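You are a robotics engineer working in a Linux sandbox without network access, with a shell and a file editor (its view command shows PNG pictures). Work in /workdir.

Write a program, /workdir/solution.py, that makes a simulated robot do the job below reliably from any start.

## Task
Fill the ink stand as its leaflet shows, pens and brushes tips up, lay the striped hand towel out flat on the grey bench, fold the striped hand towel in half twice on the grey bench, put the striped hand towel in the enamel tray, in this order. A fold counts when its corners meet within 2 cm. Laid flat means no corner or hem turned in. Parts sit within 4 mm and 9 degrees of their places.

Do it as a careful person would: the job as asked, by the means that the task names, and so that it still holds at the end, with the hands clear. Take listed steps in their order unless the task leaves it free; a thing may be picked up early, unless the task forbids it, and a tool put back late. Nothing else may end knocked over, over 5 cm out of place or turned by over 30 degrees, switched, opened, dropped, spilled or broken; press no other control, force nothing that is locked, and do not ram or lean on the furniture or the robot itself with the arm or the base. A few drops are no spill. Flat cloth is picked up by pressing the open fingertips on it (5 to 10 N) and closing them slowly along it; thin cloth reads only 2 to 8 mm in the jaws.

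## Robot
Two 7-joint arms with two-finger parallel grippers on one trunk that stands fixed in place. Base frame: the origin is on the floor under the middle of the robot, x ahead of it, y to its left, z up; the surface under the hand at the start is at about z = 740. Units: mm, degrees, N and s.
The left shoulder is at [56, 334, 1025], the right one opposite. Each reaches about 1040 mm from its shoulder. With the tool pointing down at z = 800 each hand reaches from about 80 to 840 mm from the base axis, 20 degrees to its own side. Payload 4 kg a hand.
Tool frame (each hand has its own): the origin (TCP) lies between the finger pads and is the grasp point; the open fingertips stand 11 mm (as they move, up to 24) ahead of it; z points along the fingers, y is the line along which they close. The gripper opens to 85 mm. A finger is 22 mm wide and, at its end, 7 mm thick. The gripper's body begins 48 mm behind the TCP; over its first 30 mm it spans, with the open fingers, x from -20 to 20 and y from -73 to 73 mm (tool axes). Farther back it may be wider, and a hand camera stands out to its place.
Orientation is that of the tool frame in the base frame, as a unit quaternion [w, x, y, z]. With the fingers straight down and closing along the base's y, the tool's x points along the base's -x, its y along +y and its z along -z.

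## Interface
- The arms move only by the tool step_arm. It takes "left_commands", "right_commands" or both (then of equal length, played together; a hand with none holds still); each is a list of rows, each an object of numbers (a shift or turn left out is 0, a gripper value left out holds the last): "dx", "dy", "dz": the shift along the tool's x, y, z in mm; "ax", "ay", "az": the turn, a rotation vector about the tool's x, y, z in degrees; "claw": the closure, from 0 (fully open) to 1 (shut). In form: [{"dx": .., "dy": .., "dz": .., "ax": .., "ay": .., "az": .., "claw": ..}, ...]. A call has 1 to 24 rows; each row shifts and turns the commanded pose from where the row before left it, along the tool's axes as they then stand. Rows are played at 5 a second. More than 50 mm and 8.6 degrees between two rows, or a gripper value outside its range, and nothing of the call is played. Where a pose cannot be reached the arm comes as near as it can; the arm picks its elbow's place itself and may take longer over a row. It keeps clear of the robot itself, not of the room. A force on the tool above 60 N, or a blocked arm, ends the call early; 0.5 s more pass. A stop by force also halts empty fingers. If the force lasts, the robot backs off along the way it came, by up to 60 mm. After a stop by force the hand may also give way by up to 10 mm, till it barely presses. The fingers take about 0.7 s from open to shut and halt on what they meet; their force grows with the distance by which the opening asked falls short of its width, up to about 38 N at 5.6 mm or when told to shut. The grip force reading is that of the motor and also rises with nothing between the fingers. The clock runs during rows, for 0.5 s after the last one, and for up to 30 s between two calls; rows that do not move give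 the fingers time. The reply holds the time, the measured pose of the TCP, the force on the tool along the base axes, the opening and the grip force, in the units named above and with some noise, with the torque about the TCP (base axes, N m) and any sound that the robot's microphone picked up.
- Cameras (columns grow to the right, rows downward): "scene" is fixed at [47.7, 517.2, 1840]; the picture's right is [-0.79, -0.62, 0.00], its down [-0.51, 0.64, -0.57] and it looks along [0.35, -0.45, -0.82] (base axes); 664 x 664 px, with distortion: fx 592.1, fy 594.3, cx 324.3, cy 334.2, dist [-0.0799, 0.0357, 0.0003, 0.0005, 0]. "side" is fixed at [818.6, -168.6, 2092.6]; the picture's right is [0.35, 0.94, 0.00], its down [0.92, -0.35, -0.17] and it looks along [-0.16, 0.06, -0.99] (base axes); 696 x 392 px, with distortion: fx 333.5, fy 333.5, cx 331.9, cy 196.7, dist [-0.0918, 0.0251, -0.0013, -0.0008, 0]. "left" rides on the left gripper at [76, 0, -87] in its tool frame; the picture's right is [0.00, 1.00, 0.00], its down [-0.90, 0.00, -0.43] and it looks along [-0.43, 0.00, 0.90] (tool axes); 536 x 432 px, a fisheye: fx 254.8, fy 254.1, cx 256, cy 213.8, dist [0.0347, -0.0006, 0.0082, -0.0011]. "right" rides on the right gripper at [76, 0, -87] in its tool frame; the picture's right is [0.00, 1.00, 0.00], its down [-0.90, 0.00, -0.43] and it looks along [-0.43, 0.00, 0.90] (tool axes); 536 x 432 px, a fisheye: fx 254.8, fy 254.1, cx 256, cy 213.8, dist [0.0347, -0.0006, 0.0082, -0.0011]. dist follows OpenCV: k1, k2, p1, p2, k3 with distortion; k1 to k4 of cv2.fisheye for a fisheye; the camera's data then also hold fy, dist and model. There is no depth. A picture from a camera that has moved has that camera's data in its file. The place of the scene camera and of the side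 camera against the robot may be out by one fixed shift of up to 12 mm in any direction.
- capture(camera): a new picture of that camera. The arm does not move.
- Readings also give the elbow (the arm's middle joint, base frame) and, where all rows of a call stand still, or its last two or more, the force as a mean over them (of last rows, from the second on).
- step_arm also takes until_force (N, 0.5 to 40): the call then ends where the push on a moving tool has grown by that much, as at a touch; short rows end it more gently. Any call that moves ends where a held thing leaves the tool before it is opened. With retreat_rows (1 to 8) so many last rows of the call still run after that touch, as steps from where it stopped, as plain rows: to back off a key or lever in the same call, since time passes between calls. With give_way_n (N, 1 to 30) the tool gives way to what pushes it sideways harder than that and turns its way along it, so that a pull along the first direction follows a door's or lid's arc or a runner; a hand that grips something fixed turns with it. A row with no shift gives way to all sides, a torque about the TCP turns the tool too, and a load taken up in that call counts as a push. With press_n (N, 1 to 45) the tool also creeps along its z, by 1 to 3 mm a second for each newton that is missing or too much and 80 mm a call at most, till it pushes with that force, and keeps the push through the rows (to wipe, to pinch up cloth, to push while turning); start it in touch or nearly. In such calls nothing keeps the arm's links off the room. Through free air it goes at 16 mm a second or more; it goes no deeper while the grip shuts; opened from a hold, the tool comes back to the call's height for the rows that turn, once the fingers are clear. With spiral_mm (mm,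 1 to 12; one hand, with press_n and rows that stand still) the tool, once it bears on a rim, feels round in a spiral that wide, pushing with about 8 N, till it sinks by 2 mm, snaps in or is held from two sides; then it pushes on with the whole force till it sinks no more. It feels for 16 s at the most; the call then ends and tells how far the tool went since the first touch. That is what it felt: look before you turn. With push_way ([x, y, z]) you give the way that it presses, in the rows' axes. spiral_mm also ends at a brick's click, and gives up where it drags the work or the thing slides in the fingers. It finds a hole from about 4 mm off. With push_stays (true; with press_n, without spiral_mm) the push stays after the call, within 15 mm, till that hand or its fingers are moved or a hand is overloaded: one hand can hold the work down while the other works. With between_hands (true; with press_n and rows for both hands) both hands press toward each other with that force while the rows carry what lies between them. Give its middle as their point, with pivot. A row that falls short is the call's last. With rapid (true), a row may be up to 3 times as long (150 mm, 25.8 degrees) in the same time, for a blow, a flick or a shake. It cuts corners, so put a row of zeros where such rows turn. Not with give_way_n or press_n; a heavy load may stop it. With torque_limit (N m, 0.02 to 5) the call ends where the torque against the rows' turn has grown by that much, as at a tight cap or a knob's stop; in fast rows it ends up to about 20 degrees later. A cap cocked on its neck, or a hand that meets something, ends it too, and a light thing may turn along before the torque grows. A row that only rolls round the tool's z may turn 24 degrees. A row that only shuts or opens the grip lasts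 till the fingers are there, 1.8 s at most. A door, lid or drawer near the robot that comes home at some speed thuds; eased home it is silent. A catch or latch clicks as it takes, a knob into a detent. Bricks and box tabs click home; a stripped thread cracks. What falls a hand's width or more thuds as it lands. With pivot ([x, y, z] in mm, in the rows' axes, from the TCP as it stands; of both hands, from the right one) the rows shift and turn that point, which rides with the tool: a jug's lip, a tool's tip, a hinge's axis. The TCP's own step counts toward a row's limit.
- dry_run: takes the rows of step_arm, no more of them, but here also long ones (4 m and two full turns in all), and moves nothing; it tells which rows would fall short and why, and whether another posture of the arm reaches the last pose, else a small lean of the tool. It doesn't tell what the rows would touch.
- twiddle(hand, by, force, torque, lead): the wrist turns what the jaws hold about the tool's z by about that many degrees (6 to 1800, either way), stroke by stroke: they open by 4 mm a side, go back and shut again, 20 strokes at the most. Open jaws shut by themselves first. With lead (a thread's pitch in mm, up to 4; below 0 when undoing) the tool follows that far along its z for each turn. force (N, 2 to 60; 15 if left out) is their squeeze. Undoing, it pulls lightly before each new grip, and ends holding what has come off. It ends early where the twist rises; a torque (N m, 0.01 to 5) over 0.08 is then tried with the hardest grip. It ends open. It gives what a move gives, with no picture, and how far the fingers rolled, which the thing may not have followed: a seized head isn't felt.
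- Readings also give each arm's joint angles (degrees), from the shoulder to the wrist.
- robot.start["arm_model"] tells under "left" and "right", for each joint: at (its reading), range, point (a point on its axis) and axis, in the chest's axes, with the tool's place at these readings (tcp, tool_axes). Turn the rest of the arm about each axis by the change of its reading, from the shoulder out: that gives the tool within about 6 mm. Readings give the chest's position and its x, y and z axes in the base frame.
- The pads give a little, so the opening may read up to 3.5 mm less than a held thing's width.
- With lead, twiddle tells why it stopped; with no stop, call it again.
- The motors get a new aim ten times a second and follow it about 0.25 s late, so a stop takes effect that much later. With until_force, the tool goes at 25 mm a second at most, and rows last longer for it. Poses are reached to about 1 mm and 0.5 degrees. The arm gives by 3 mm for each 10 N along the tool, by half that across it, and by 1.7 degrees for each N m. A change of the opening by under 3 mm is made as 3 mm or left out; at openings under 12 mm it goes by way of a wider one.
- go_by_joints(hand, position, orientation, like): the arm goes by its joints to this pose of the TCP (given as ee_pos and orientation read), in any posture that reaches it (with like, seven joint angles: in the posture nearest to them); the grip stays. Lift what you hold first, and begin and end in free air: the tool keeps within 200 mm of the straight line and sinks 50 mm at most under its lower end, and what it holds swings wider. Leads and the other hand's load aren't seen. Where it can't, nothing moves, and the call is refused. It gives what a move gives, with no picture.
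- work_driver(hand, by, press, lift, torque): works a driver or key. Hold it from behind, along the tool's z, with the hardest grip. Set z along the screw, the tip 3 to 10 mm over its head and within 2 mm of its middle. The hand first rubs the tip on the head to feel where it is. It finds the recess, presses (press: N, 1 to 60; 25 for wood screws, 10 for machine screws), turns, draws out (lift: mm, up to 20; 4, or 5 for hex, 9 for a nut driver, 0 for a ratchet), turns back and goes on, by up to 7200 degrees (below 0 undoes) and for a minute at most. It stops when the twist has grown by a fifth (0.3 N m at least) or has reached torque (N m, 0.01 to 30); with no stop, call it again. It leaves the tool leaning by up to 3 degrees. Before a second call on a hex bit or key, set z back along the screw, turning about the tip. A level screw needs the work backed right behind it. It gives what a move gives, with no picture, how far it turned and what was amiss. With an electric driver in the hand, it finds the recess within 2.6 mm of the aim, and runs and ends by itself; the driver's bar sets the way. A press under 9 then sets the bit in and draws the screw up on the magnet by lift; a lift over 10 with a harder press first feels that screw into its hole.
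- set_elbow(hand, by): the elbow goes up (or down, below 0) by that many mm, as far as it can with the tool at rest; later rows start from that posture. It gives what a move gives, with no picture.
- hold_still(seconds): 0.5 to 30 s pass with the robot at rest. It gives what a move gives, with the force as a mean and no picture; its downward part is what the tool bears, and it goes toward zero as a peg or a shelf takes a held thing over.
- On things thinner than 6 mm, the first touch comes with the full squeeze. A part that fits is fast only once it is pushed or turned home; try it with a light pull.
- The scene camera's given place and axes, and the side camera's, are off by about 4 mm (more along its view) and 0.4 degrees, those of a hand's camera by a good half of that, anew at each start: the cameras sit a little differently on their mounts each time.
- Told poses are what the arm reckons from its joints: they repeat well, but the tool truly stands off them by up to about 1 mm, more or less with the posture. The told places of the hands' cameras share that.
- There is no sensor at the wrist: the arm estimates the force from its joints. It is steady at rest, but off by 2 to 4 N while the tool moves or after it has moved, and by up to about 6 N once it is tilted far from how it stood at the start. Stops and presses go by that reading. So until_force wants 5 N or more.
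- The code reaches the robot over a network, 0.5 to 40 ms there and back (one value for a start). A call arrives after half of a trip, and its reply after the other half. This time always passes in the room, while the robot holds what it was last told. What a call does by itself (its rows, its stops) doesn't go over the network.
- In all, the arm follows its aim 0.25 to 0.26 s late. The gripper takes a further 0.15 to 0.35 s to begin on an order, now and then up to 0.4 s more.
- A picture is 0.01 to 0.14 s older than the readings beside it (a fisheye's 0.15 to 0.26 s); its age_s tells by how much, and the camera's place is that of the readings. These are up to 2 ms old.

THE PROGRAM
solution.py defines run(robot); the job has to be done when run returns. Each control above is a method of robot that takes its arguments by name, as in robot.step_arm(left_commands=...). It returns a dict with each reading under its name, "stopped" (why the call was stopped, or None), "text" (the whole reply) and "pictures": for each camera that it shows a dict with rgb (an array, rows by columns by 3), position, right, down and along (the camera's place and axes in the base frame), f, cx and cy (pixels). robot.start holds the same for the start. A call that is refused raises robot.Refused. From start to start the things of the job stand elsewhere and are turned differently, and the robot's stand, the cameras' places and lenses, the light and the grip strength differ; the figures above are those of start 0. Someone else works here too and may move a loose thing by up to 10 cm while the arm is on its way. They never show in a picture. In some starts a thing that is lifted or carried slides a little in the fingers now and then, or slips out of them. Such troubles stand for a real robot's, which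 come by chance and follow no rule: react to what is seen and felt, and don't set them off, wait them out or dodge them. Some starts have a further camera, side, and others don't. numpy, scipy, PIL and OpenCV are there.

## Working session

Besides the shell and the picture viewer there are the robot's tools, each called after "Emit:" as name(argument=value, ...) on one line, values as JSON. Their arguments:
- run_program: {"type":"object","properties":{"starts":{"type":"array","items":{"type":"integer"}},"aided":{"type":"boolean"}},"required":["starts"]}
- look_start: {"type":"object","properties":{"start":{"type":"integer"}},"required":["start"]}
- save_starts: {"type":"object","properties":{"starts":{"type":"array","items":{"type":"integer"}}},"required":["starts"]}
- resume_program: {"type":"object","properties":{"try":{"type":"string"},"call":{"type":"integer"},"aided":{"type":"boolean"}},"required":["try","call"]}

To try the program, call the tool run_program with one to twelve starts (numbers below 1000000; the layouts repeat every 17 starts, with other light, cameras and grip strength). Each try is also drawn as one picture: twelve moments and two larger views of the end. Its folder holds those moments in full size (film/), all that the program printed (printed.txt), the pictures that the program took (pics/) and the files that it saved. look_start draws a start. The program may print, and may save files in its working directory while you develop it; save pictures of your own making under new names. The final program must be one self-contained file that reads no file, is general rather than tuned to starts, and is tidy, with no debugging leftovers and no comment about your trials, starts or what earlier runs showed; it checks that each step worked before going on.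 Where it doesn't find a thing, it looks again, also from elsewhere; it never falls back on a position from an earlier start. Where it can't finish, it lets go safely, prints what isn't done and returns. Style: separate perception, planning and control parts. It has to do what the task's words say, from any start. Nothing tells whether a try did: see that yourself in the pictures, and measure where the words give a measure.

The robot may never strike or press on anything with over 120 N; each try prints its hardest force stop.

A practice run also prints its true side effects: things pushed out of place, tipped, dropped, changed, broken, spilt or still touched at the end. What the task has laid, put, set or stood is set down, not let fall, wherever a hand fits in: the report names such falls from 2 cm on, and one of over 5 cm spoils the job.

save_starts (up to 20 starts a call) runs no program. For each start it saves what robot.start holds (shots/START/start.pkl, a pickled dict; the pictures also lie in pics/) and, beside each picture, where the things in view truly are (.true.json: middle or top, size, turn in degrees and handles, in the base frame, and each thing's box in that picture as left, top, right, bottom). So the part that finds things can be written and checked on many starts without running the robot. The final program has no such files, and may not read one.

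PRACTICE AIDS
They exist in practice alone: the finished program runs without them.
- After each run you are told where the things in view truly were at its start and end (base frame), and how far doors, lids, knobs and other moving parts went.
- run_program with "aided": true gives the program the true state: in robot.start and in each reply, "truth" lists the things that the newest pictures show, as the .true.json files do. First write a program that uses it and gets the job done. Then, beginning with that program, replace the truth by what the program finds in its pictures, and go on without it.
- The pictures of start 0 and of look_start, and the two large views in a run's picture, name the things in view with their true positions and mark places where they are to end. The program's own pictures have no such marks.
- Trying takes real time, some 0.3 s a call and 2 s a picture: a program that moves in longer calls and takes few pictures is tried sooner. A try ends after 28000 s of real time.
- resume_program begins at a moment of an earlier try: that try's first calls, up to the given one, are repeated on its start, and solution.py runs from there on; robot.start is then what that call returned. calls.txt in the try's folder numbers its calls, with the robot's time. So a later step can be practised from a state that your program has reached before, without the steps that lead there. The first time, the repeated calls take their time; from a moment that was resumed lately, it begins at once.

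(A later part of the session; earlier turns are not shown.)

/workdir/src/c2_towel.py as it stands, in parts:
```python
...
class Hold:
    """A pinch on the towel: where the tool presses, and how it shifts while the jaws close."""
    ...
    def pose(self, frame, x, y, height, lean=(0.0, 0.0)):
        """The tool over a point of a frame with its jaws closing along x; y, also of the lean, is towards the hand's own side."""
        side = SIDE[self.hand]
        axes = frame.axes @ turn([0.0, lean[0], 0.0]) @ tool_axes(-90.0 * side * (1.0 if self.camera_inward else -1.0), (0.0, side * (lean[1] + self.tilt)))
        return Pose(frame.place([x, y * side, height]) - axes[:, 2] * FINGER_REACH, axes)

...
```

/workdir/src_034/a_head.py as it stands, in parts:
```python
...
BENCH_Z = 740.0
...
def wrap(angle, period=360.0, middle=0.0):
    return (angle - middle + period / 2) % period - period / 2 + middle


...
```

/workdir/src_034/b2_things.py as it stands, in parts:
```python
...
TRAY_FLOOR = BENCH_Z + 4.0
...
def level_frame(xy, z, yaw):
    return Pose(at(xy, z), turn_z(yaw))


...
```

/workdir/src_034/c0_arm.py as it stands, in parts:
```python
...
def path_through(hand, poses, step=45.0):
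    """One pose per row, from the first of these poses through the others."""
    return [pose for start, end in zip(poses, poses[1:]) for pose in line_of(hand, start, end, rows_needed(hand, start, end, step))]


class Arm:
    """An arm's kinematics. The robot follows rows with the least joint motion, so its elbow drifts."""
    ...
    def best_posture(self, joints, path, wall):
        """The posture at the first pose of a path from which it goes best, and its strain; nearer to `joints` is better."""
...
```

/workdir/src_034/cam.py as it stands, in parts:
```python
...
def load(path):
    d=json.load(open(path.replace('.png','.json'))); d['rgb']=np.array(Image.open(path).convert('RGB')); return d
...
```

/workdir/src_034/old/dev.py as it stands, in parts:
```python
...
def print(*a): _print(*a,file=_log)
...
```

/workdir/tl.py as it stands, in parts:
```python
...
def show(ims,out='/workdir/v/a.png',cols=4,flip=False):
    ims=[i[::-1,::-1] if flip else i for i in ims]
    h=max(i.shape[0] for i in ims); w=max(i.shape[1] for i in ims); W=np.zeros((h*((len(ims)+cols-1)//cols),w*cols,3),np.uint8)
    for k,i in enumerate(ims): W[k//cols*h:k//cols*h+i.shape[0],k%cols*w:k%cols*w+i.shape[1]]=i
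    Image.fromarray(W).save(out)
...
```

```bash
cd /workdir; tail -n +8 runs/038_start32/log.txt | cut -c1-170
```

```text
  #4 t215 R 5 [478.2 -37.2 763.4] w50.7 g2 F [-2.5 -1.3  9.8] {'press_n': 9.0} 
* down gather [-0.  0.] w 50.7 50.7 z 740.4 grip 0.3 1.9
  #5 t221 L 7 [333.9 -40.  768.8] w7.6 g22 F [-1.8  2.6 11.5] {'press_n': 9.0} 
  #5 t221 R 7 [478.5 -37.1 766.5] w4.8 g7 F [-3.7  2.1 10.8] {'press_n': 9.0} 
* close gather [46. 43.] w 7.6 4.8 z 745.0 grip 22.1 7.0
  #6 t222 L 1 [333.3 -37.4 776.7] w4.8 g14 F [ 0.2  2.6 -0.2]  
  #6 t222 R 1 [477.6 -38.8 773.1] w4.8 g7 F [-2.2  0.7  0.4]  
* up12 gather [53.  41.9] w 4.8 4.8 z 752.9 grip 14.0 6.6
  #7 t224 L 3 [333.3 -37.2 815.6] w5.3 g6 F [-0.3  1.1 -0.1]  
  #7 t224 R 3 [477.1 -38.4 812.3] w4.8 g7 F [-2.7  0.4  0.2]  
* up gather [99.  84.8] w 5.3 4.8 z 791.8 grip 6.4 6.6
  #10 t230 L 23 [262.5  35.4 915.4] w4.8 g6 F [0.2 2.8 0.9]  
  #10 t230 R 23 [ 262.9 -110.1  915.2] w4.5 g6 F [-1.9  0.4  0. ]  
* #10 t230 fold hangs meet [24  5  5 25  7 26] x [-45 -47 -51 -60] | open 0.08 top 170 z [43 40 38 62]
  #11 t234 L 18 [444.8  35.9 772.7] w4.8 g6 F [-0.9  2.4  2.3]  
  #11 t234 R 18 [ 444.9 -110.1  772.8] w4.5 g6 F [-3.2  0.7  1.8]  
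* #11 t234 fold laid True 40.0 meet [13  5  5 19  7 16] x [27 24 20 39] | open 0.25 top 27 z [1 2 4 5]
  #12 t236 L 2 [444.9  35.9 772.7] w22.1 g0 F [-1.8  3.5  2.5]  
  #12 t236 R 2 [ 444.9 -110.1  772.8] w22.4 g0 F [-3.1 -0.3  1.8]  
  #13 t238 L 6 [465.5  36.  852.3] w22.1 g0 F [-0.2  2.3  1.3]  
  #13 t238 R 6 [ 465.8 -110.8  852.6] w22.4 g0 F [-2.3  0.1 -1.1]  
  #14 t242 L 13 [ 377.5  489.1 1077. ] w22.1 g0 F [-0.3  1.9  0.9]  
  #15 t246 R 15 [312.3 -36.9 987.2] w85.1 g0 F [-1.2 -0.8  1. ]  
  #17 cap right look_down<look_down wall 156
* #17 t247 fold seen area 0.26 [381.  -32.9] -0.5 179.2 136.3 95.8 meet [12  5  6 18  7 17] x [27 23 20 38] | open 0.27 top 13 z [1 2 4 5]
* end w85.1 tip [ 20 -37 223] [27 50  1] [23 45  2] [20 49  4] [38 53  5] meet [12  5  6 18  7 17] top 13 0.27
  #18 t250 R 8 [ 419.3 -342.9  988. ] w85.1 g0 F [-0.9 -0.8  0.2]  
  #20 cap right look_down<look_down wall 162
  #21 t254 R 10 [473.2 -33.7 794. ] w60.5 g0 F [-2.  -2.9  2.8]  
  #22 t256 R 1 [473.  -34.  764.4] w60.5 g0 F [-3.  -0.1  0.4] {'until_force': 8.0} 
  #23 t257 R 3 [473.3 -33.8 758.8] w60.5 g0 F [-1.6 -0.3  1.7] {'press_n': 5.0} 
  #24 t260 R 13 [397.6 -33.3 758.8] w60.5 g1 F [-1.2 -2.4  4.1] {'press_n': 5.0} 
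  #25 t261 R 4 [411.3 -33.5 803.1] w60.5 g0 F [-1.2 -0.4  0.2]  
  #26 t264 R 6 [317.8 -32.  987.2] w85.1 g0 F [-2.7 -0.3  0.9]  
  #28 cap right look_down<look_down wall 198
* #28 t265 fold seen area 0.20 [335.  -32.9] 0.0 179.0 105.0 96.1 meet [23  5  5 22  6 22] x [-13 -16 -19 -20] | open 0.23 top 11 z [-30 -29 -30  -8]
* #28 t265 fold plan 0.0 34.0 [ 483.8 -383.2] -88.8 7.4 meet [23  5  5 22  6 22] x [-13 -16 -19 -20] | open 0.23 top 11 z [-30 -29 -30  -8]
* strain right 3.18 1.21 [ 84.71  30.35  -8.72 133.66  73.21  49.1  -68.49]
  #29 t269 R 15 [259.7 -31.7 856.4] w76.4 g0 F [-1.8 -1.6  2.9]  
  #30 t270 R 2 [259.9 -31.9 804.7] w76.4 g0 F [-2.3 -0.9  0.4]  
  #31 t272 R 8 [308.4 -32.3 741.2] w76.4 g0 F [-0.7 -1.2  1.4]  
  #32 t274 R 5 [310.5 -32.5 780. ] w76.4 g0 F [-3.  -2.7  1.4]  
  #33 t276 R 10 [279.4 -32.5 764. ] w11.2 g30 F [-0.2 -3.3  3.1]  
* #33 t276 fold held 11.2 meet [27 13  5 19 18 24] x [-21 -23 -26 -30] | open 0.23 top 26 z [-30 -30 -27  -8]
  #34 t282 R 24 [ 482.2 -274.6  911.1] w10.9 g29 F [-0.5  0.1  0.4]  
* #34 t282 fold hangs meet [191  82 203 258 161 335] x [163 -17  25 235] | open 0.37 top 176 z [  3 -67   2 153]
  #35 t286 R 13 [ 489.  -389.7  787.3] w10.9 g30 F [-1.  -2.9  1.6]  in row 13 (right hand): the arm was blocked (upper arm on something outside); the  ELBOW [274.1, -594
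* #35 t286 fold laid False 34.0 meet [243  81 203 284 155 353] x [180 -13  37 269] | open 0.5 top 61 z [  2 -54   3  37]
* TRAY False
```

```bash
cd /workdir; cat > t5.py <<'E'
import glob,pickle,numpy as np,re
for d in sorted(glob.glob('runs/0[23]*')):
    out=[]
    for f in sorted(glob.glob(d+'/cap*.pkl')):
        try: r=pickle.load(open(f,'rb'))
        except Exception: continue
        for t in r.get('truth') or []:
            if t['name']=='striped hand towel' and t.get('lies_open',0)>0.965:
                c=np.array(t['own_corners'],float); L=lambda i,j: np.linalg.norm(c[i]-c[j])
                if min(L(0,1),L(2,3))>345 and min(L(0,3),L(1,2))>246: out.append('%s:%d/%d %d/%d d%+d'%(f[-7:-4],L(0,1),L(2,3),L(0,3),L(1,2),L(0,2)-L(1,3)))
    if out: print(d[5:],out[0],out[-1])
E
python3 t5.py; grep -h "slid" runs/02[2-4]*/log.txt | cut -c1-150 | head -30
```

```text
020_start15 044:347/355 252/249 d+12 047:347/355 252/249 d+12
021_start28 079:356/350 258/251 d+5 082:356/350 258/251 d+5
022_start15 082:355/351 253/256 d+3 110:351/354 254/258 d+0
022_start28 054:350/349 254/258 d+5 110:351/356 257/258 d+5
022_start32 051:350/351 252/258 d+6 122:350/352 257/258 d+0
024_start15 145:354/350 254/255 d+2 148:354/350 254/255 d+2
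024_start32 060:353/351 253/257 d+10 063:353/351 253/257 d+10
034_start46 131:349/349 249/253 d+9 135:349/349 249/253 d+9
035_start32 004:353/351 253/257 d+10 016:353/351 253/257 d+10
* #61 t136 slid | open 0.35 top -644 z [-693 -671 -729 -724]
* #77 t165 slid | open 1.0 top 6 z [1 2 1 1]
* #102 t220 slid | open 1.0 top 6 z [2 2 1 1]
* #49 t112 slid | open 0.99 top 5 z [4 1 1 1]
* #76 t176 slid | open 1.0 top 5 z [3 1 1 1]
* #102 t241 slid | open 1.0 top 6 z [4 1 1 1]
* #63 t137 slid | open 0.27 top -677 z [-739 -709 -739 -687]
* #46 t107 slid | open 1.0 top 7 z [1 1 1 2]
* #89 t202 slid | open 1.0 top 5 z [1 1 1 1]
* #114 t261 slid | open 1.0 top 5 z [1 1 2 1]
* #81 t179 slid | open 0.3 top -655 z [-739 -739 -734 -721]
* #141 t276 slid | open 1.0 top 13 z [6 8 1 4]
* #56 t117 slid | open 1.0 top 6 z [1 1 1 1]
* #54 t104 slid | open 1.0 top 9 z [8 1 9 0]
```

View /workdir/runs/038_start32/film.png

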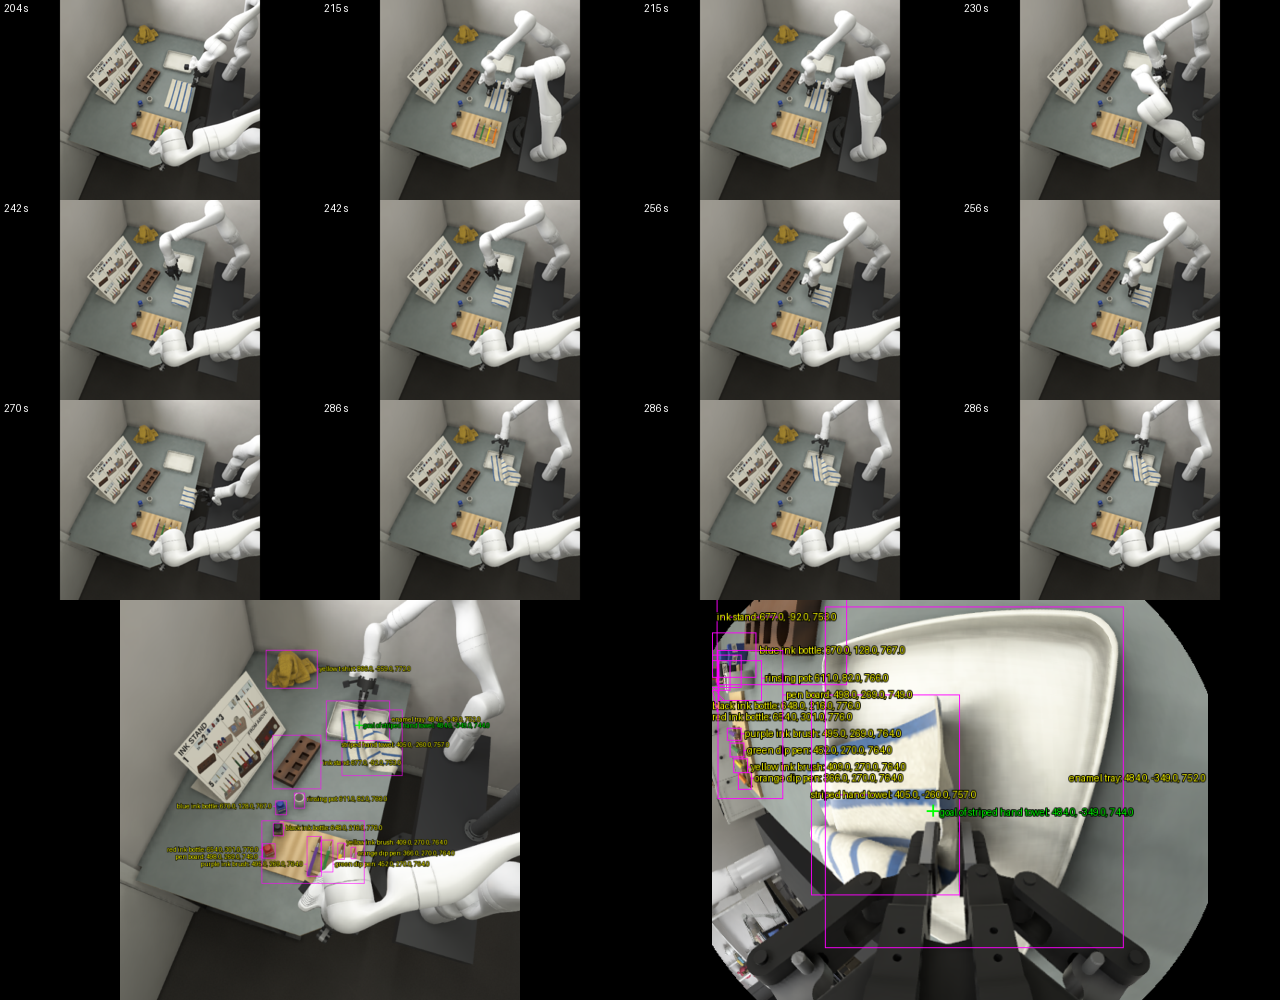

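```bash
cd /workdir; cat src/c0_arm.py; cat src/c1_plan.py | head -170; cat tl.py
```

```text
# --------------------------------------------------------------------------------------
# Planning: the arms' paths and postures
# --------------------------------------------------------------------------------------

UPPER_ARM, FOREARM, HAND_LENGTH = 421.0, 314.0, 309.0


def shoulder(hand):
    return np.array([60.0, 335.0 * SIDE[hand], 1025.0])


def wrist_roll(hand, pose):
    """How far the camera is turned from the way the arm points."""
    pointing = heading(pose.point - pose.axes[:, 2] * HAND_LENGTH - shoulder(hand))
    return abs(facing_and_lean(hand, pose.axes)[0] - pointing)


def reachable(hand, pose, roll=125.0):
    """Whether the arm holds this tool pose with its elbow up and its joints off their ends."""
    span = pose.point - pose.axes[:, 2] * HAND_LENGTH - shoulder(hand)
    length = np.linalg.norm(span)
    if not 262.0 < length < 715.0:
        return False
    bend = np.arccos((length ** 2 + FOREARM ** 2 - UPPER_ARM ** 2) / (2 * length * FOREARM))
    forearm = unit(span) * np.cos(bend) - unit(UP - unit(span) * unit(span)[2]) * np.sin(bend)
    return angle_between(forearm, pose.axes[:, 2]) < 110.0 and wrist_roll(hand, pose) < roll


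def line_of(hand, start, end, rows):
    """Tool poses on the way from one to another, with the roll kept inside the wrist's range."""
    first, last = facing_and_lean(hand, start.axes), facing_and_lean(hand, end.axes)
    poses = []
    for share in np.arange(1, rows + 1) / rows:
        angles = first + (last - first) * share
        poses.append(Pose(start.point + (end.point - start.point) * share, tool_axes(angles[0], angles[1:])))
    return poses


def rows_needed(hand, start, end, step):
    change = facing_and_lean(hand, end.axes) - facing_and_lean(hand, start.axes)
    swing = np.hypot(abs(change[0]) + 0.5 * np.linalg.norm(change[1:]), np.linalg.norm(change[1:]))
    return int(max(1, np.ceil(np.linalg.norm(end.point - start.point) / step), np.ceil(swing / 8.0)))


def path_through(hand, poses, step=45.0):
    """One pose per row, from the first of these poses through the others."""
    return [pose for start, end in zip(poses, poses[1:]) for pose in line_of(hand, start, end, rows_needed(hand, start, end, step))]


class Arm:
    """An arm's kinematics. The robot follows rows with the least joint motion, so its elbow drifts."""

    def __init__(self, start, hand):
        model = start["arm_model"][hand]
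        chest = Pose(np.array(start["chest position"], float), np.array(start["chest axes"], float).T)
        self.side, self.told, self.limits = SIDE[hand], np.array(model["at"], float), np.array(model["range"], float)
        self.points, self.axes = chest.place(model["point"]), np.array(model["axis"], float) @ chest.axes.T
        self.tool = Pose(chest.place(model["tcp"]), chest.axes @ np.array(model["tool_axes"], float).T)

    def links(self, joints):
        """The tool's pose, and a point on each joint's axis with its direction."""
        frame, points, axes = Pose(np.zeros(3), np.eye(3)), [], []
        for point, axis, swing in zip(self.points, self.axes, turn(self.axes * (joints - self.told)[:, None])):
            points.append(frame.place(point))
            axes.append(frame.axes @ axis)
            frame = Pose(frame.place(point - swing @ point), frame.axes @ swing)
        return Pose(frame.place(self.tool.point), frame.axes @ self.tool.axes), np.array(points), np.array(axes)

    def followed(self, joints, goal):
        """The joints after a short move of the tool to `goal`."""
        for _ in range(3):
            tool, points, axes = self.links(joints)
            jacobian = np.vstack([np.cross(axes, tool.point - points).T / 1000.0, axes.T])
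            miss = np.r_[(goal.point - tool.point) / 1000.0, Rotation.from_matrix(goal.axes @ tool.axes.T).as_rotvec()]
            joints = joints + np.degrees(jacobian.T @ np.linalg.solve(jacobian @ jacobian.T + 1e-4 * np.eye(6), miss))
        return joints

    def swing_axes(self, span):
        """Across the line from shoulder to wrist: the way up, and the way outward."""
        top = unit(UP - unit(span) * unit(span)[2])
        return np.array([top, self.side * np.cross(top, unit(span))])

    def posture(self, pose, swivel, wrist_sign):
        """The joints for a tool pose, with the elbow swung outward by `swivel` and the wrist bent one way or the other."""
        span = pose.point - pose.axes[:, 2] * HAND_LENGTH - self.points[1]
        cos = np.clip((UPPER_ARM ** 2 + span @ span - FOREARM ** 2) / (2 * UPPER_ARM * np.linalg.norm(span)), -1.0, 1.0)
        upper = unit(span) * cos + way(swivel) @ self.swing_axes(span) * np.sqrt(1.0 - cos ** 2)
        wanted = [UP, upper, span - upper * UPPER_ARM, pose.axes[:, 2], pose.axes[:, 0]]
        joints = np.zeros(7)
        joints[1::2] = np.array([angle_between(*wanted[index:index + 2]) for index in range(3)]) * [1.0, 1.0, wrist_sign]
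        for index in range(4):
            tool, points, axes = self.links(joints)
            now, goal, axis = (points[3] - points[1], points[5] - points[3], tool.axes[:, 2], tool.axes[:, 0])[index], wanted[index + 1], axes[2 * index]
            joints[2 * index] = heading([now @ goal - (now @ axis) * (goal @ axis), np.cross(now, goal) @ axis])
        return self.followed(joints, pose)

    def strain(self, joints, path, wall):
        """How near a path comes to the joints' ends, the wall or a straight wrist. Under 0 it is easy, from 10 on it would fail."""
        worst = -10.0
        for pose in path:
            joints = self.followed(joints, pose)
            tool, points, _ = self.links(joints)
            swivel = heading(self.swing_axes(points[5] - points[1]) @ (points[3] - points[1]))
            slack = np.minimum(joints - self.limits[:, 0], self.limits[:, 1] - joints) * [0.4, 1.0, 0.4, 2.0, 0.4, 2.0, 0.4]
            worst = max(worst, 11.0 - slack.min(), 0.25 * (wall + 125.0 - points[3, 1]), 0.25 * (abs(swivel - 15.0) - 38.0),
                        0.5 * (16.0 - abs(joints[5])), 3.0 * np.linalg.norm(tool.point - pose.point) - 10.0)
            if worst > 40.0:
                break
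        return float(worst)

    def best_posture(self, joints, path, wall):
        """The posture at the first pose of a path from which it goes best, and its strain; nearer to `joints` is better."""
        postures = [self.posture(path[0], swivel, sign) for swivel in (20.0, 5.0, 35.0, -12.0, 48.0) for sign in (1.0, -1.0)]
        postures = [posture for posture in postures if abs(posture[4]) < 140.0] or postures
        strains = [self.strain(posture, path, wall) for posture in postures]
        best = np.argmin([max(strain, -3.0) + 0.02 * abs(posture - joints).max() + 0.1 * index
                          for index, (strain, posture) in enumerate(zip(strains, postures))])
        return postures[best], strains[best]


# --------------------------------------------------------------------------------------
# Planning: clearance and grips
# --------------------------------------------------------------------------------------

def hand_points(opening):
    """Points on the outside of a hand and its camera, in the tool frame."""
    half, tip = opening / 2, FINGER_REACH - 13.0 * (opening / 85.0) ** 3
    finger = np.vstack([box_points((-11, half, tip - 38), (11, half + 7, tip), 3),
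                        box_points((-15, half, tip - 62), (15, half + 26, tip - 42), 3),
                        box_points((-20, 10, -78), (20, 50 + half * 0.55, -52), 3)])
    body = [ring_points(radius, z, 10) for radius, z in ((39, -85), (40, -110), (44, -140), (46, -180), (46, -230), (50, -300))]
    return np.vstack([finger, finger * [1, -1, 1], *body, CAMERA_MOUNT + box_points((-21, -21, -26), (21, 21, 14), 3)])


class Relief:
    """A height map of all that the hands have to keep clear of; before the first survey, a cautious guess."""

    CELL = 4.0

    def __init__(self, scene, without=None, towel=True):
        self.plan = plan = Plan([], (60.0, -1000.0), (1150.0, 760.0), BENCH_Z, self.CELL)
        if scene is None:
            self.heights, self.wall = BENCH_Z + np.where(plan.xy[..., 0] < 640.0, 190.0, 290.0), -650.0
            return
        bench = scene.resample(scene.bench, plan)
        known = np.zeros(bench.shape, bool)
        heights = np.full(bench.shape, BENCH_Z, np.float32)

        def add(mask, top):
            heights[mask] = np.maximum(heights, top)[mask]
            known[grown(mask, 14 / self.CELL)] = True

        if scene.board is not None:
            add(plan.inside(footprint(scene.board, scene.board_size)), BOARD_TOP)
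        if scene.tray is not None:
            floor = plan.inside(footprint(scene.tray, TRAY_SIZE - 30.0))
            add(floor, TRAY_FLOOR)
            add(plan.inside(footprint(scene.tray, TRAY_SIZE + 6.0)) & ~floor, TRAY_TOP)
        if scene.stand is not None:
            add(plan.inside(footprint(scene.stand, STAND_SIZE + 4.0)), STAND_TOP)
            for part in scene.seated - {without}:
                seat = scene.seat_of(part)
                if part.shape is BOTTLE:
                    add(plan.inside(footprint(seat, (32.0, 32.0))), SEAT_Z + 39.0)
                add(plan.near(seat.point, {BOTTLE: 12.0, POT: 19.0, PEN: 10.0}[part.shape]), SEAT_Z + part.shape.height)
        for part, spots in scene.spots.items():
            if part.shape is not PEN and spots and part not in scene.seated:
                add(plan.near(spots[0], 27.0), BENCH_Z if part is without else scene.floor_under(spots[0]) + part.shape.height)
        if scene.towel is not None:
            cloth = scene.resample(scene.towel, plan)
            rise = np.minimum(85.0, 15.0 + 2.0 * self.CELL * ndimage.distance_transform_edt(cloth))
            add(cloth, BENCH_Z + rise * towel)
        if scene.leaflet is not None:
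            local = scene.leaflet.local(np.dstack([plan.xy, heights]))
            add((local[..., 0] > -5.0) & (local[..., 0] < 280.0) & (np.abs(local[..., 1]) < 225.0), BENCH_Z + np.minimum(2.05 * (local[..., 0] + 5.0), 275.0))
        add(opened(shrunk(bench, 3) & scene.resample(scene.plan.seen & ~scene.bare, plan) & ~known, 2), BENCH_Z + 50.0)
        self.wall = float(plan.xy[bench][:, 1].min())
        heights[plan.xy[..., 1] < self.wall + 30.0] = 2000.0
        self.heights = heights
        free = bench & (heights < BENCH_Z + 1.0) & scene.resample(scene.plan.seen, plan)
        self.room = (ndimage.distance_transform_edt(free) * self.CELL).astype(np.float32)

    def clearance(self, pose, points):
        """The least height of these tool points above what lies under them."""
        world = pose.place(points)
        cells = np.clip(np.round((world[:, :2] - self.plan.low) / self.CELL).astype(int), 0, np.array(self.heights.shape) - 1)
        return float((world[:, 2] - self.heights[cells[:, 0], cells[:, 1]]).min())

    def free_places(self, room, cost, count=150):
        """Bare places of the bench with so much room around them, the cheapest first."""
        places, rooms = self.plan.xy[::4, ::4].reshape(-1, 2), self.room[::4, ::4].ravel()
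        places, rooms = places[rooms >= room], rooms[rooms >= room]
        return places[np.argsort(cost(places, rooms))][:count]


def crossing_level(hand, start, goal, relief, points):
    """The height at which a hand can go straight from above one pose to above another."""
    across = path_through(hand, [start.at_height(BENCH_Z), start.at_height(BENCH_Z), goal.at_height(BENCH_Z)], 8.0)
    return BENCH_Z + 22.0 - min(relief.clearance(pose, points) for pose in across)


def swing_route(hand, arm, joints, start, goals, level, relief, points):
    """A way by the joints from above `start` to above the first goal, into the posture that suits all goals best."""
    for higher in (0.0, 30.0, 65.0, 110.0, 170.0):
        leaving, arrival = (pose.at_height(max(pose.point[2], level + higher)) for pose in (start, goals[0]))
        first = joints
        for pose in path_through(hand, [start, leaving]):
            first = arm.followed(first, pose)
        last, strain = arm.best_posture(first, [arrival] + path_through(hand, [arrival, *goals]), relief.wall)
        swing = [arm.links(first + (last - first) * share)[0] for share in np.linspace(0.0, 1.0, 30)]
        if min(relief.clearance(pose, points) for pose in swing) > 20.0:
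            return leaving, arrival, last, strain
    return None


def camera_above(hand, point, height, facing, tilt=0.0):
    """The tool pose that puts its camera this high over a point, the wrist leaning away from the camera by `tilt`."""
    axes = tool_axes(facing, -tilt * way(facing))
    return Pose(at(point, BENCH_Z + height) - axes @ CAMERA_MOUNT, axes)


def viewpoint(hand, relief, point, height, facing=None, tilts=(0.0, 15.0, -12.0, 28.0), load=None):
    """A tool pose that is in reach and clear of things, with the camera over a point; None if there is none."""
    points = hand_points(85.0) if load is None else np.vstack([hand_points(20.0), load])
    if facing is None:
        facing = heading(at(point, 0.0) - shoulder(hand))
    for higher in (0.0, 50.0, 100.0, 160.0):
        for turned in (0.0, 40.0, -40.0, 80.0, -80.0, 115.0, -115.0):
            for tilt in tilts:
                pose = camera_above(hand, point, height + higher, facing + turned, tilt)
                if reachable(hand, pose) and relief.clearance(pose, points) > 20.0:
                    return pose
    return None


@dataclass
class Grip:
    """A hand's hold on a part: the tool's frame in the part's frame."""
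    hand: str
    part: Part
    tool: Pose
    opening: float

    def tool_for(self, frame):
        return Pose(frame.place(self.tool.point), frame.axes @ self.tool.axes)

    def part_in(self, tool):
        axes = tool.axes @ self.tool.axes.T
        return Pose(tool.point - axes @ self.tool.point, axes)

    @property
    def load(self):
        return self.tool.local(np.vstack([*self.part.shape.pieces, UP * self.part.shape.height]))


def on_its_side(frame):
    """The same axis as `frame`, rolled so that x points down and y is level."""
    axis = frame.axes[:, 2]
    level = unit(np.cross(UP, axis))
    return Pose(frame.point, np.array([np.cross(level, axis), level, axis]).T)


def standing_grips(hand, part):
    """From above, on the upper part of the body."""
    return [Grip(hand, part, Pose(UP * 47.0, tool_axes(facing)), part.shape.width + 22.0)
            for facing in range(0, 360, 90 if part.shape is BOTTLE else 15)]


def lying_grips(hand, part, frame, floor, slanted):
    """Across a lying part. A slanted grip comes from the side of its top, so that the hand can then stand it up."""
    grips = []
    for angle, flip in ((40.0, 1.0),) if slanted else ((90.0, 1.0), (90.0, -1.0)):
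        cos, sin = way(angle)
        along = {(PEN, True): 62.0, (PEN, False): 60.0, (BOTTLE, True): 37.0, (BOTTLE, False): 20.0, (POT, True): 38.0, (POT, False): 26.0}[part.shape, slanted]
        axes = np.array([[-cos * flip, 0.0, -sin * flip], [0.0, flip, 0.0], [sin, 0.0, -cos]]).T
        lowest = -(frame.axes @ axes @ box_points((-11, 0, 0), (11, 0, FINGER_REACH)).T)[2].min()
        above = max(8.0, floor + 1.5 + lowest - frame.place(UP * (along - 11.0 * slanted))[2])
        grips.append(Grip(hand, part, Pose(np.array([-above, 0.0, along]), axes), part.shape.width + (16.0 if part.shape is PEN else 22.0)))
    return grips


def best_grip(grips, frame, relief, least=-1.0):
    """Of the grips in reach, the one with the most room for the hand and the least roll of the wrist."""
    scored = []
    for grip in grips:
        tool = grip.tool_for(frame)
        if reachable(grip.hand, tool):
            rooms = [relief.clearance(tool, hand_points(grip.opening + more)) for more in (0.0, 14.0)]
            if rooms[0] > least:
                scored.append((min(rooms[0], 5.0) + 0.3 * min(rooms[1], 5.0) - 0.03 * wrist_roll(grip.hand, tool), grip))
import glob,pickle,json,os,sys,re
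from PIL import Image
for _f in ['a_head']+sorted(os.path.basename(f)[:-3] for f in glob.glob('/workdir/src/[bc][0-9]*.py')): exec(compile(open('/workdir/src/%s.py'%_f).read(),_f,'exec'))
np.set_printoptions(precision=2,suppress=True,linewidth=220)
def caps(run,start):
    d='/workdir/runs/%03d_start%d/'%(run,start)
    P=sorted(f for f in glob.glob(d+'pics/*.png') if '/000_' not in f); C=sorted(glob.glob(d+'cap*.pkl'),key=lambda f:int(re.findall(r'cap(\d+)',f)[0]))
    P=sorted(P,key=lambda f:int(os.path.basename(f).split('_')[0]))[-len(C):] if C else []
    out=[]
    for p,c in zip(P,C):
        r=pickle.load(open(c,'rb')); r['file']=p; r['hand']=p.split('_')[-1][:-4]; r['n']=int(re.findall(r'cap(\d+)',c)[0]); r['T']={t['name']:t for t in r['truth'] or []}; out.append(r)
    return out
def mkview(r,bench=None,mount=None):
    pic=json.load(open(r['file'].replace('.png','.json'))); pic['rgb']=np.array(Image.open(r['file']).convert('RGB')); h=r['hand']
    w,x,y,z=r[h+'_orientation']
    v=View(pic,Pose(np.array(r[h+'_ee_pos']),Rotation.from_quat([x,y,z,w]).as_matrix()),r[h+'_gripper_width'],r.get('mount') if mount is None else mount,r.get('bench') if bench is None else bench); v.rec=r; return v
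def views(run,start,want=None):
    B={}; out=[]
    for r in caps(run,start):
        if r['hand'] not in HANDS: continue
        if want and r['hand'] in B and not want(r): continue
        v=mkview(r,B.get(r['hand'])); B.setdefault(r['hand'],v.bench_tone)
        if not want or want(r): out.append(v)
    return out
def tone_rgb(t):
    g=t[...,0]-(t[...,1]+t[...,2])/3; return np.uint8(np.clip(np.exp(np.stack([g+t[...,1],g,g+t[...,2]],-1))*125,0,255))
def show(ims,out='/workdir/v/a.png',cols=4,flip=False):
    ims=[i[::-1,::-1] if flip else i for i in ims]
    h=max(i.shape[0] for i in ims); w=max(i.shape[1] for i in ims); W=np.zeros((h*((len(ims)+cols-1)//cols),w*cols,3),np.uint8)
    for k,i in enumerate(ims): W[k//cols*h:k//cols*h+i.shape[0],k%cols*w:k%cols*w+i.shape[1]]=i
    Image.fromarray(W).save(out)
S13=[0,1,2,3,4,7,8,10,12,13,14,16]
def rawview(png,opening=85.0):
    pic=json.load(open(png.replace('.png','.json'))); pic['rgb']=np.array(Image.open(png).convert('RGB'))
    C=np.array([pic['right'],pic['down'],pic['along']]).T; M=np.array([[0,1,0],[-.9026,0,-.4305],[-.4305,0,.9026]]).T; R=C@M.T
    return View(pic,Pose(np.array(pic['position'])-R@CAMERA_MOUNT,R),opening)
def draw(C,corners,truth=None,size=None):
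    im=np.ascontiguousarray(tone_rgb(C.plan.tones)); P=C.plan; q=lambda p:tuple(int(round(a)) for a in P.cells(p))
    for p in C.outline()[::2]: im[q(p)[1],q(p)[0]]=(255,255,0)
    for c in corners:
        col=(255,0,0) if c.striped else (0,200,0)
        cv2.line(im,q(c.point),q(c.point+c.long*40),col,2); cv2.line(im,q(c.point),q(c.point+c.short*20),col,2)
    if truth is not None:
        for i,p in enumerate(truth): cv2.circle(im,q(C.view.on_level(C.view.project(np.array(p)),P.z)),4,[(255,0,0),(0,160,0),(255,0,255),(0,0,0)][i],1)
    im=np.ascontiguousarray(im[::-1,::-1]); H,W=im.shape[:2]
    for c in corners: u,v=q(c.point); cv2.putText(im,'%d h%d'%(c.score*100,c.height),(W-u+5,H-v-5),0,0.45,(255,255,0),1)
    return im
```

```bash
cd /workdir; ls shots/11/pics shots/15/pics runs/038_start32/film; python3 - <<'E'
from PIL import Image
import glob
a=Image.open(sorted(glob.glob('/workdir/runs/038_start32/film/*'))[8]).convert('RGB')
ims=[a]+[Image.open(f).convert('RGB') for f in glob.glob('/workdir/shots/11/pics/000_s*.png')]
W=Image.new('RGB',(sum(i.width for i in ims),max(i.height for i in ims))); x=0
for i in ims: W.paste(i,(x,0)); x+=i.width
W.save('/workdir/v/a.png'); print(W.size)
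E
```

```text
runs/038_start32/film:
00_204s.png
01_215s.png
02_215s.png
03_230s.png
04_242s.png
05_242s.png
06_256s.png
07_256s.png
08_270s.png
09_286s.png
10_286s.png
11_286s.png

shots/11/pics:
000_left.json
000_left.png
000_left.true.json
000_right.json
000_right.png
000_right.true.json
000_scene.json
000_scene.png
000_scene.true.json
000_side.json
000_side.png
000_side.true.json

shots/15/pics:
000_left.json
000_left.png
000_left.true.json
000_right.json
000_right.png
000_right.true.json
000_scene.json
000_scene.png
000_scene.true.json
000_side.json
000_side.png
000_side.true.json
(2000, 664)
```

View /workdir/v/a.png

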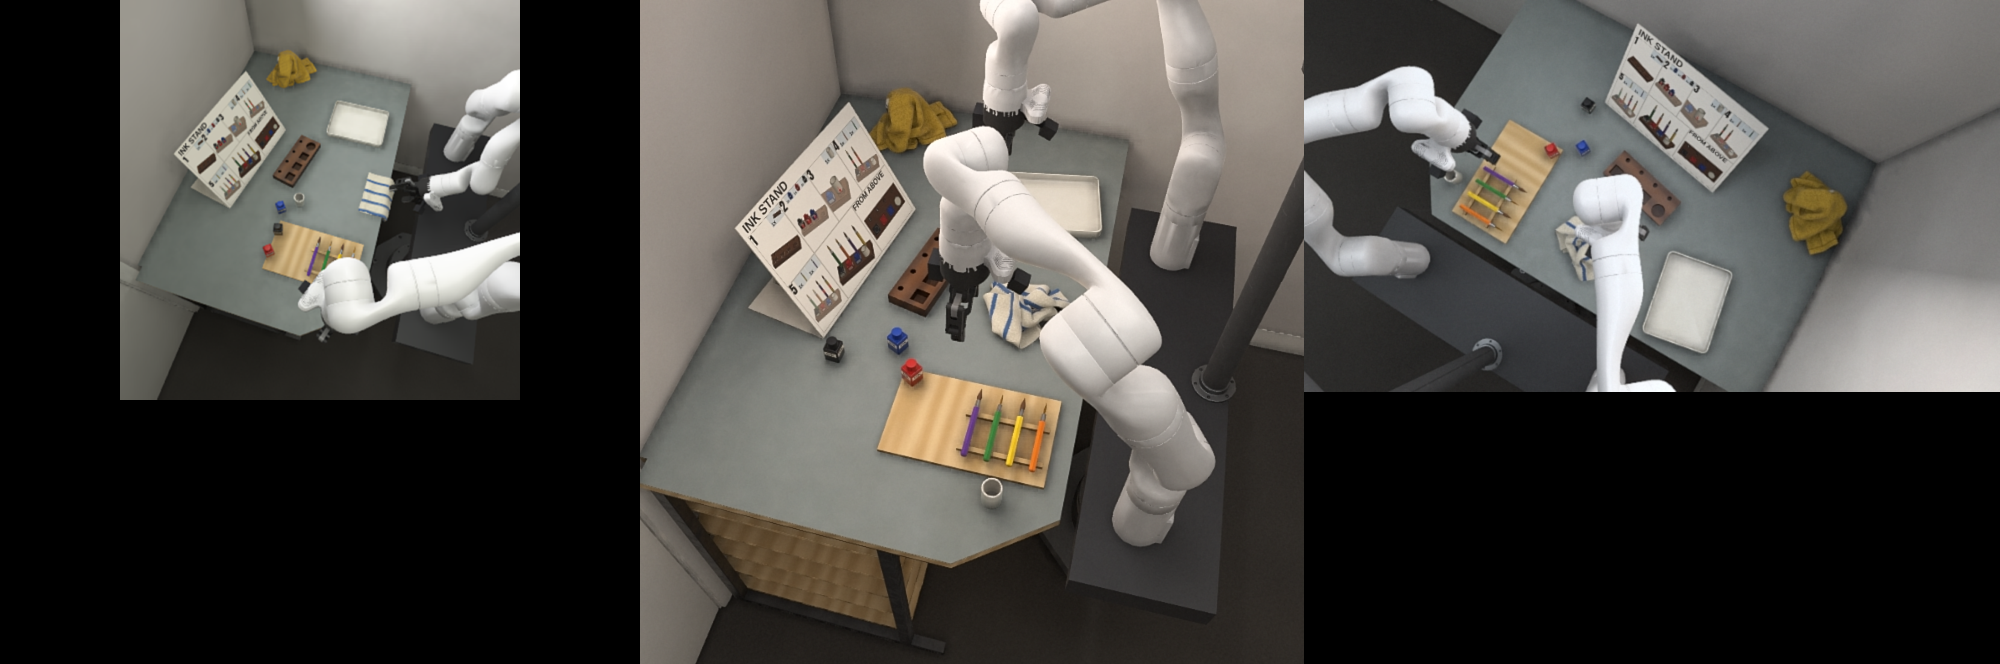

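```bash
cd /workdir; sed -n 1,75p src/b1_view.py; cat > t6.py <<'E'
from tl import *
ims=[]
for s in (11,12,15,2):
    pic=json.load(open('shots/%d/pics/000_scene.json'%s)); im=np.array(Image.open('shots/%d/pics/000_scene.png'%s).convert('RGB'))
    X,Y=np.meshgrid(np.arange(380,-150,-1.5),np.arange(560,-560,-1.5),indexing='ij'); P=np.dstack([X,Y,X*0+740])
    C=np.array([pic['right'],pic['down'],pic['along']]); L=(P.reshape(-1,3)-pic['position'])@C.T
    K=np.array([[pic['f'],0,pic['cx']],[0,pic.get('fy',pic['f']),pic['cy']],[0,0,1]])
    uv=cv2.projectPoints(L,np.zeros(3),np.zeros(3),K,np.array(pic['dist'],float))[0].reshape(X.shape+(2,)).astype(np.float32)
    o=cv2.remap(im,uv[...,0],uv[...,1],1); o=np.uint8(np.clip((o/255.)**0.55*255,0,255))
    for x in (0,100,150,200): o[int((380-x)/1.5),::6]=(255,0,0)
    o[::6,int(560/1.5)]=(255,0,0); ims.append(o)
show(ims,cols=2)
E
python3 t6.py
```

```text
# --------------------------------------------------------------------------------------
# Perception: pictures
# --------------------------------------------------------------------------------------

def box_points(low, high, steps=2):
    axes = [np.linspace(a, b, steps) for a, b in zip(low, high)]
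    return np.stack(np.meshgrid(*axes), -1).reshape(-1, 3)


def gripper_parts(opening):
    """Convex pieces that cover the gripper, in its tool frame."""
    half, tip = opening / 2, FINGER_REACH + 2.0 - 13.0 * (opening / 85.0) ** 3
    parts = [box_points((-30, -32, -80), (30, 32, -60), 5), box_points((-20, -20, -60), (20, 20, -48), 5)]
    for sign in (1, -1):
        pad = box_points((-13, half - 2, tip - 42), (13, half + 11, tip), 3)
        knuckle = box_points((-15, half, tip - 56), (15, half + 30, tip - 36), 3)
        root = box_points((-20, 8, -72), (20, 48 + half * 0.6, -56), 3)
        parts += [piece * [1, sign, 1] for piece in (pad, np.vstack([knuckle, root]))]
    return parts


def disc(radius):
    size = 2 * int(round(radius)) + 1
    return cv2.getStructuringElement(cv2.MORPH_ELLIPSE, (size, size))


def grown(mask, radius):
    return cv2.dilate(mask.astype(np.uint8), disc(radius)) > 0


def shrunk(mask, radius):
    return cv2.erode(mask.astype(np.uint8), disc(radius)) > 0


def closed(mask, radius):
    return shrunk(grown(mask, radius), radius)


def opened(mask, radius):
    return grown(shrunk(mask, radius), radius)


def blobs(mask, least=1):
    """The connected pieces of a mask with at least so many pixels, largest first."""
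    count, labels, stats, _ = cv2.connectedComponentsWithStats(mask.astype(np.uint8))
    areas = stats[:, cv2.CC_STAT_AREA]
    return [labels == i for i in sorted(range(1, count), key=lambda i: -areas[i]) if areas[i] >= least]


def hull_of(mask):
    filled = np.zeros(mask.shape, np.uint8)
    if mask.any():
        cv2.fillConvexPoly(filled, cv2.convexHull(cv2.findNonZero(mask.astype(np.uint8))), 1)
    return filled > 0


class View:
    """A hand camera's picture, with its colours taken relative to the bench.

    `tones` holds for each pixel the log brightness, log red/green and log blue/green, all
    zero on the bench, so they do not depend on the light or on the camera's colour cast.
    """

    def __init__(self, picture, tool, opening, mount_error=None, bench_tone=None):
        self.tool = tool
        self.focal = np.array([picture["f"], picture["fy"]], float)
        self.centre = np.array([picture["cx"], picture["cy"]], float)
        self.dist = np.array(picture["dist"], float)
        axes = np.array([picture["right"], picture["down"], picture["along"]], float).T
        self.told = Pose(np.array(picture["position"], float), axes)
        self.camera = self.corrected(np.zeros(6) if mount_error is None else mount_error)
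        self.rgb = np.asarray(picture["rgb"])
        self.valid = self._unobstructed(opening)
        self.tones, self.bench_tone = self._relative_tones(bench_tone)
```

View /workdir/v/a.png

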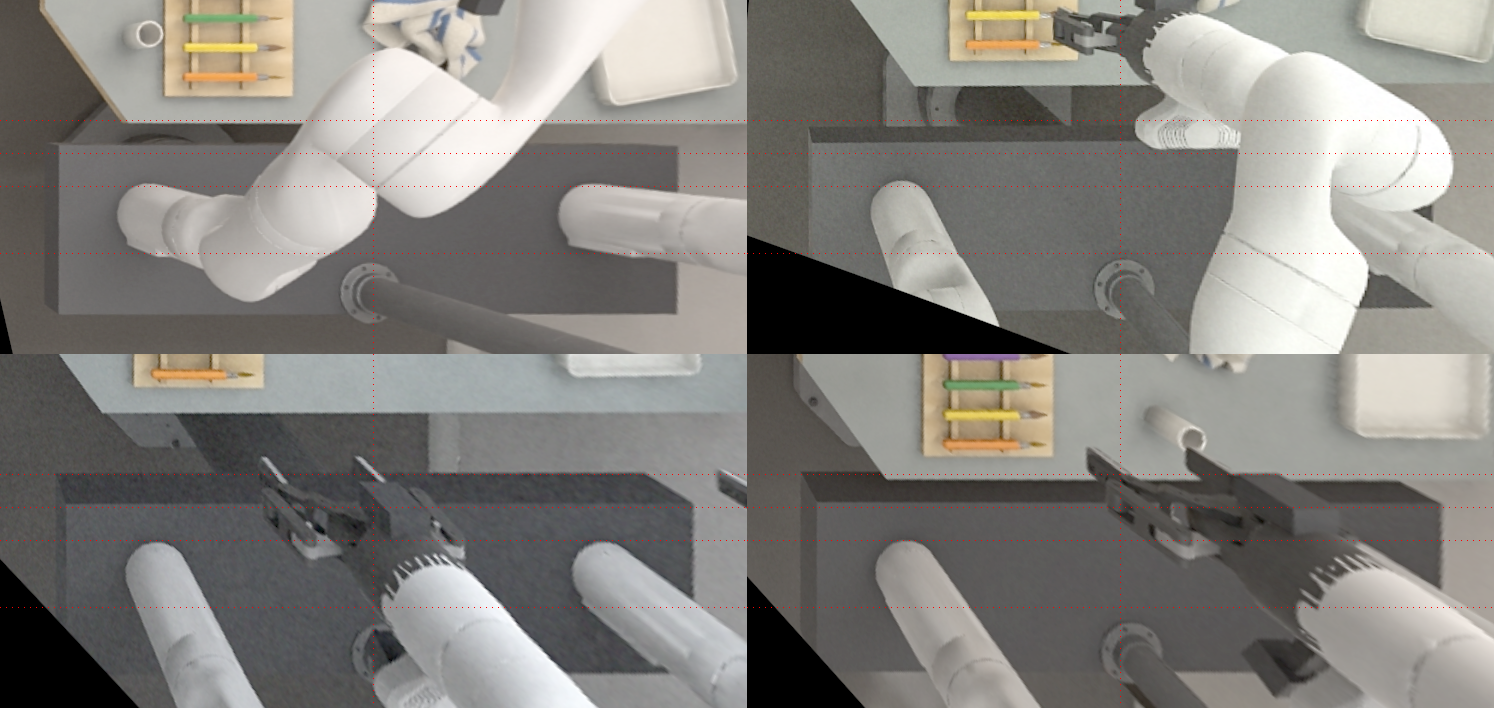

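```bash
cd /workdir
cat > t7.py <<'E'
from tl import *
st=pickle.load(open('shots/0/start.pkl','rb')); arm=Arm(st,'right')
for s in range(17):
    T={}
    for f in glob.glob('shots/%d/pics/000_*.true.json'%s):
        d=json.load(open(f)); d=d if isinstance(d,list) else d.get('things',d)
        for t in d: T[t['name']]=t
    if s==0: print(T['enamel tray'],T['grey bench'])
    bx,by=T['grey bench']['top'][:2]; front=bx-390; tr=T['enamel tray']; yaw=wrap(tr['yaw']+90,180); c=tr['centre']; out=[]
    for inward in (True,False):
      for sw,flip in ((-90,0),(90,0),(-90,1),(90,1)):
        hold=Hold('right',None,30.,np.zeros(2),inward); start=level_frame((front+150,by+30),BENCH_Z,0.)
        across=level_frame(c,TRAY_FLOOR,yaw+sw); g=-1 if flip else 1
        mid=level_frame((start.point+across.point)/2,BENCH_Z,(yaw+sw)/2)
        P=[hold.pose(start,0,0,6,(35,0)),hold.pose(start,-20,0,170,(15,0)),hold.pose(mid,0,0,190,(0,0)),hold.pose(across,-g*70,0,150,(g*10,0)),hold.pose(across,g*45,0,14,(g*38,0)),hold.pose(across,g*80,0,90,(g*20,0))]
        path=path_through('right',[P[0]]+P); out.append(arm.best_posture(np.zeros(7),path,by-590)[1])
    print(s,bx,by,c[:2],round(yaw),np.round(out))
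E
python3 t7.py
```

```text
{'name': 'enamel tray', 'centre': [411.0, -347.0, 752.0], 'size': [190.0, 240.0, 25.0], 'yaw': -81.0, 'tilt': 0, 'foot_top_z': [740.0, 765.0], 'box': [-50, 72, 35, 208]} {'name': 'grey bench', 'top': [636.0, -66.0, 740.0], 'size': [1180.0, 760.0], 'yaw': -90.0}
0 636.0 -66.0 [411.0, -347.0] 9 [-3.  2. -3. 29. 33. -5.  3. -3.]
1 586.0 -166.0 [360.0, -486.0] -17 [-5.  2. -3. 24. 25. -3. 19. -5.]
2 586.0 -116.0 [396.0, -401.0] -1 [-5.  1. -3. 28. 33. -4. 10. -3.]
3 586.0 -116.0 [356.0, -422.0] -1 [-4.  4. -3. 33. 34. -4. 12. -3.]
4 636.0 -116.0 [410.0, -418.0] -16 [-3. -2. -3. 24. 28. -5.  5. -3.]
5 586.0 -116.0 [364.0, -427.0] -3 [-3.  3. -3. 32. 34. -4. 12. -2.]
6 586.0 -116.0 [385.0, -402.0] -15 [-2. -2. -4. 28. 34. -4.  8. -3.]
7 586.0 -216.0 [376.0, -530.0] -2 [-6.  5. -5. 17. 17. -7. 10. -6.]
8 686.0 -116.0 [465.0, -421.0] 3 [-4.  4. -5. 24. 27. -5.  1. -3.]
9 586.0 -216.0 [384.0, -496.0] -11 [-6.  3. -5. 15. 17. -3.  9. -6.]
10 586.0 -116.0 [401.0, -427.0] -8 [-2.  1. -5. 28. 31. -4. 10. -3.]
11 586.0 -116.0 [357.0, -412.0] 10 [-5.  6. -3. 34. 28. -3. 13. -5.]
12 636.0 -166.0 [419.0, -461.0] -13 [-6.  1. -5. 25. 24. -4.  9. -3.]Traceback (most recent call last):
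  File "/workdir/t7.py", line 9, in <module>
    bx,by=T['grey bench']['top'][:2]; front=bx-390; tr=T['enamel tray']; yaw=wrap(tr['yaw']+90,180); c=tr['centre']; out=[]
                                                       ~^^^^^^^^^^^^^^^
KeyError: 'enamel tray'
```

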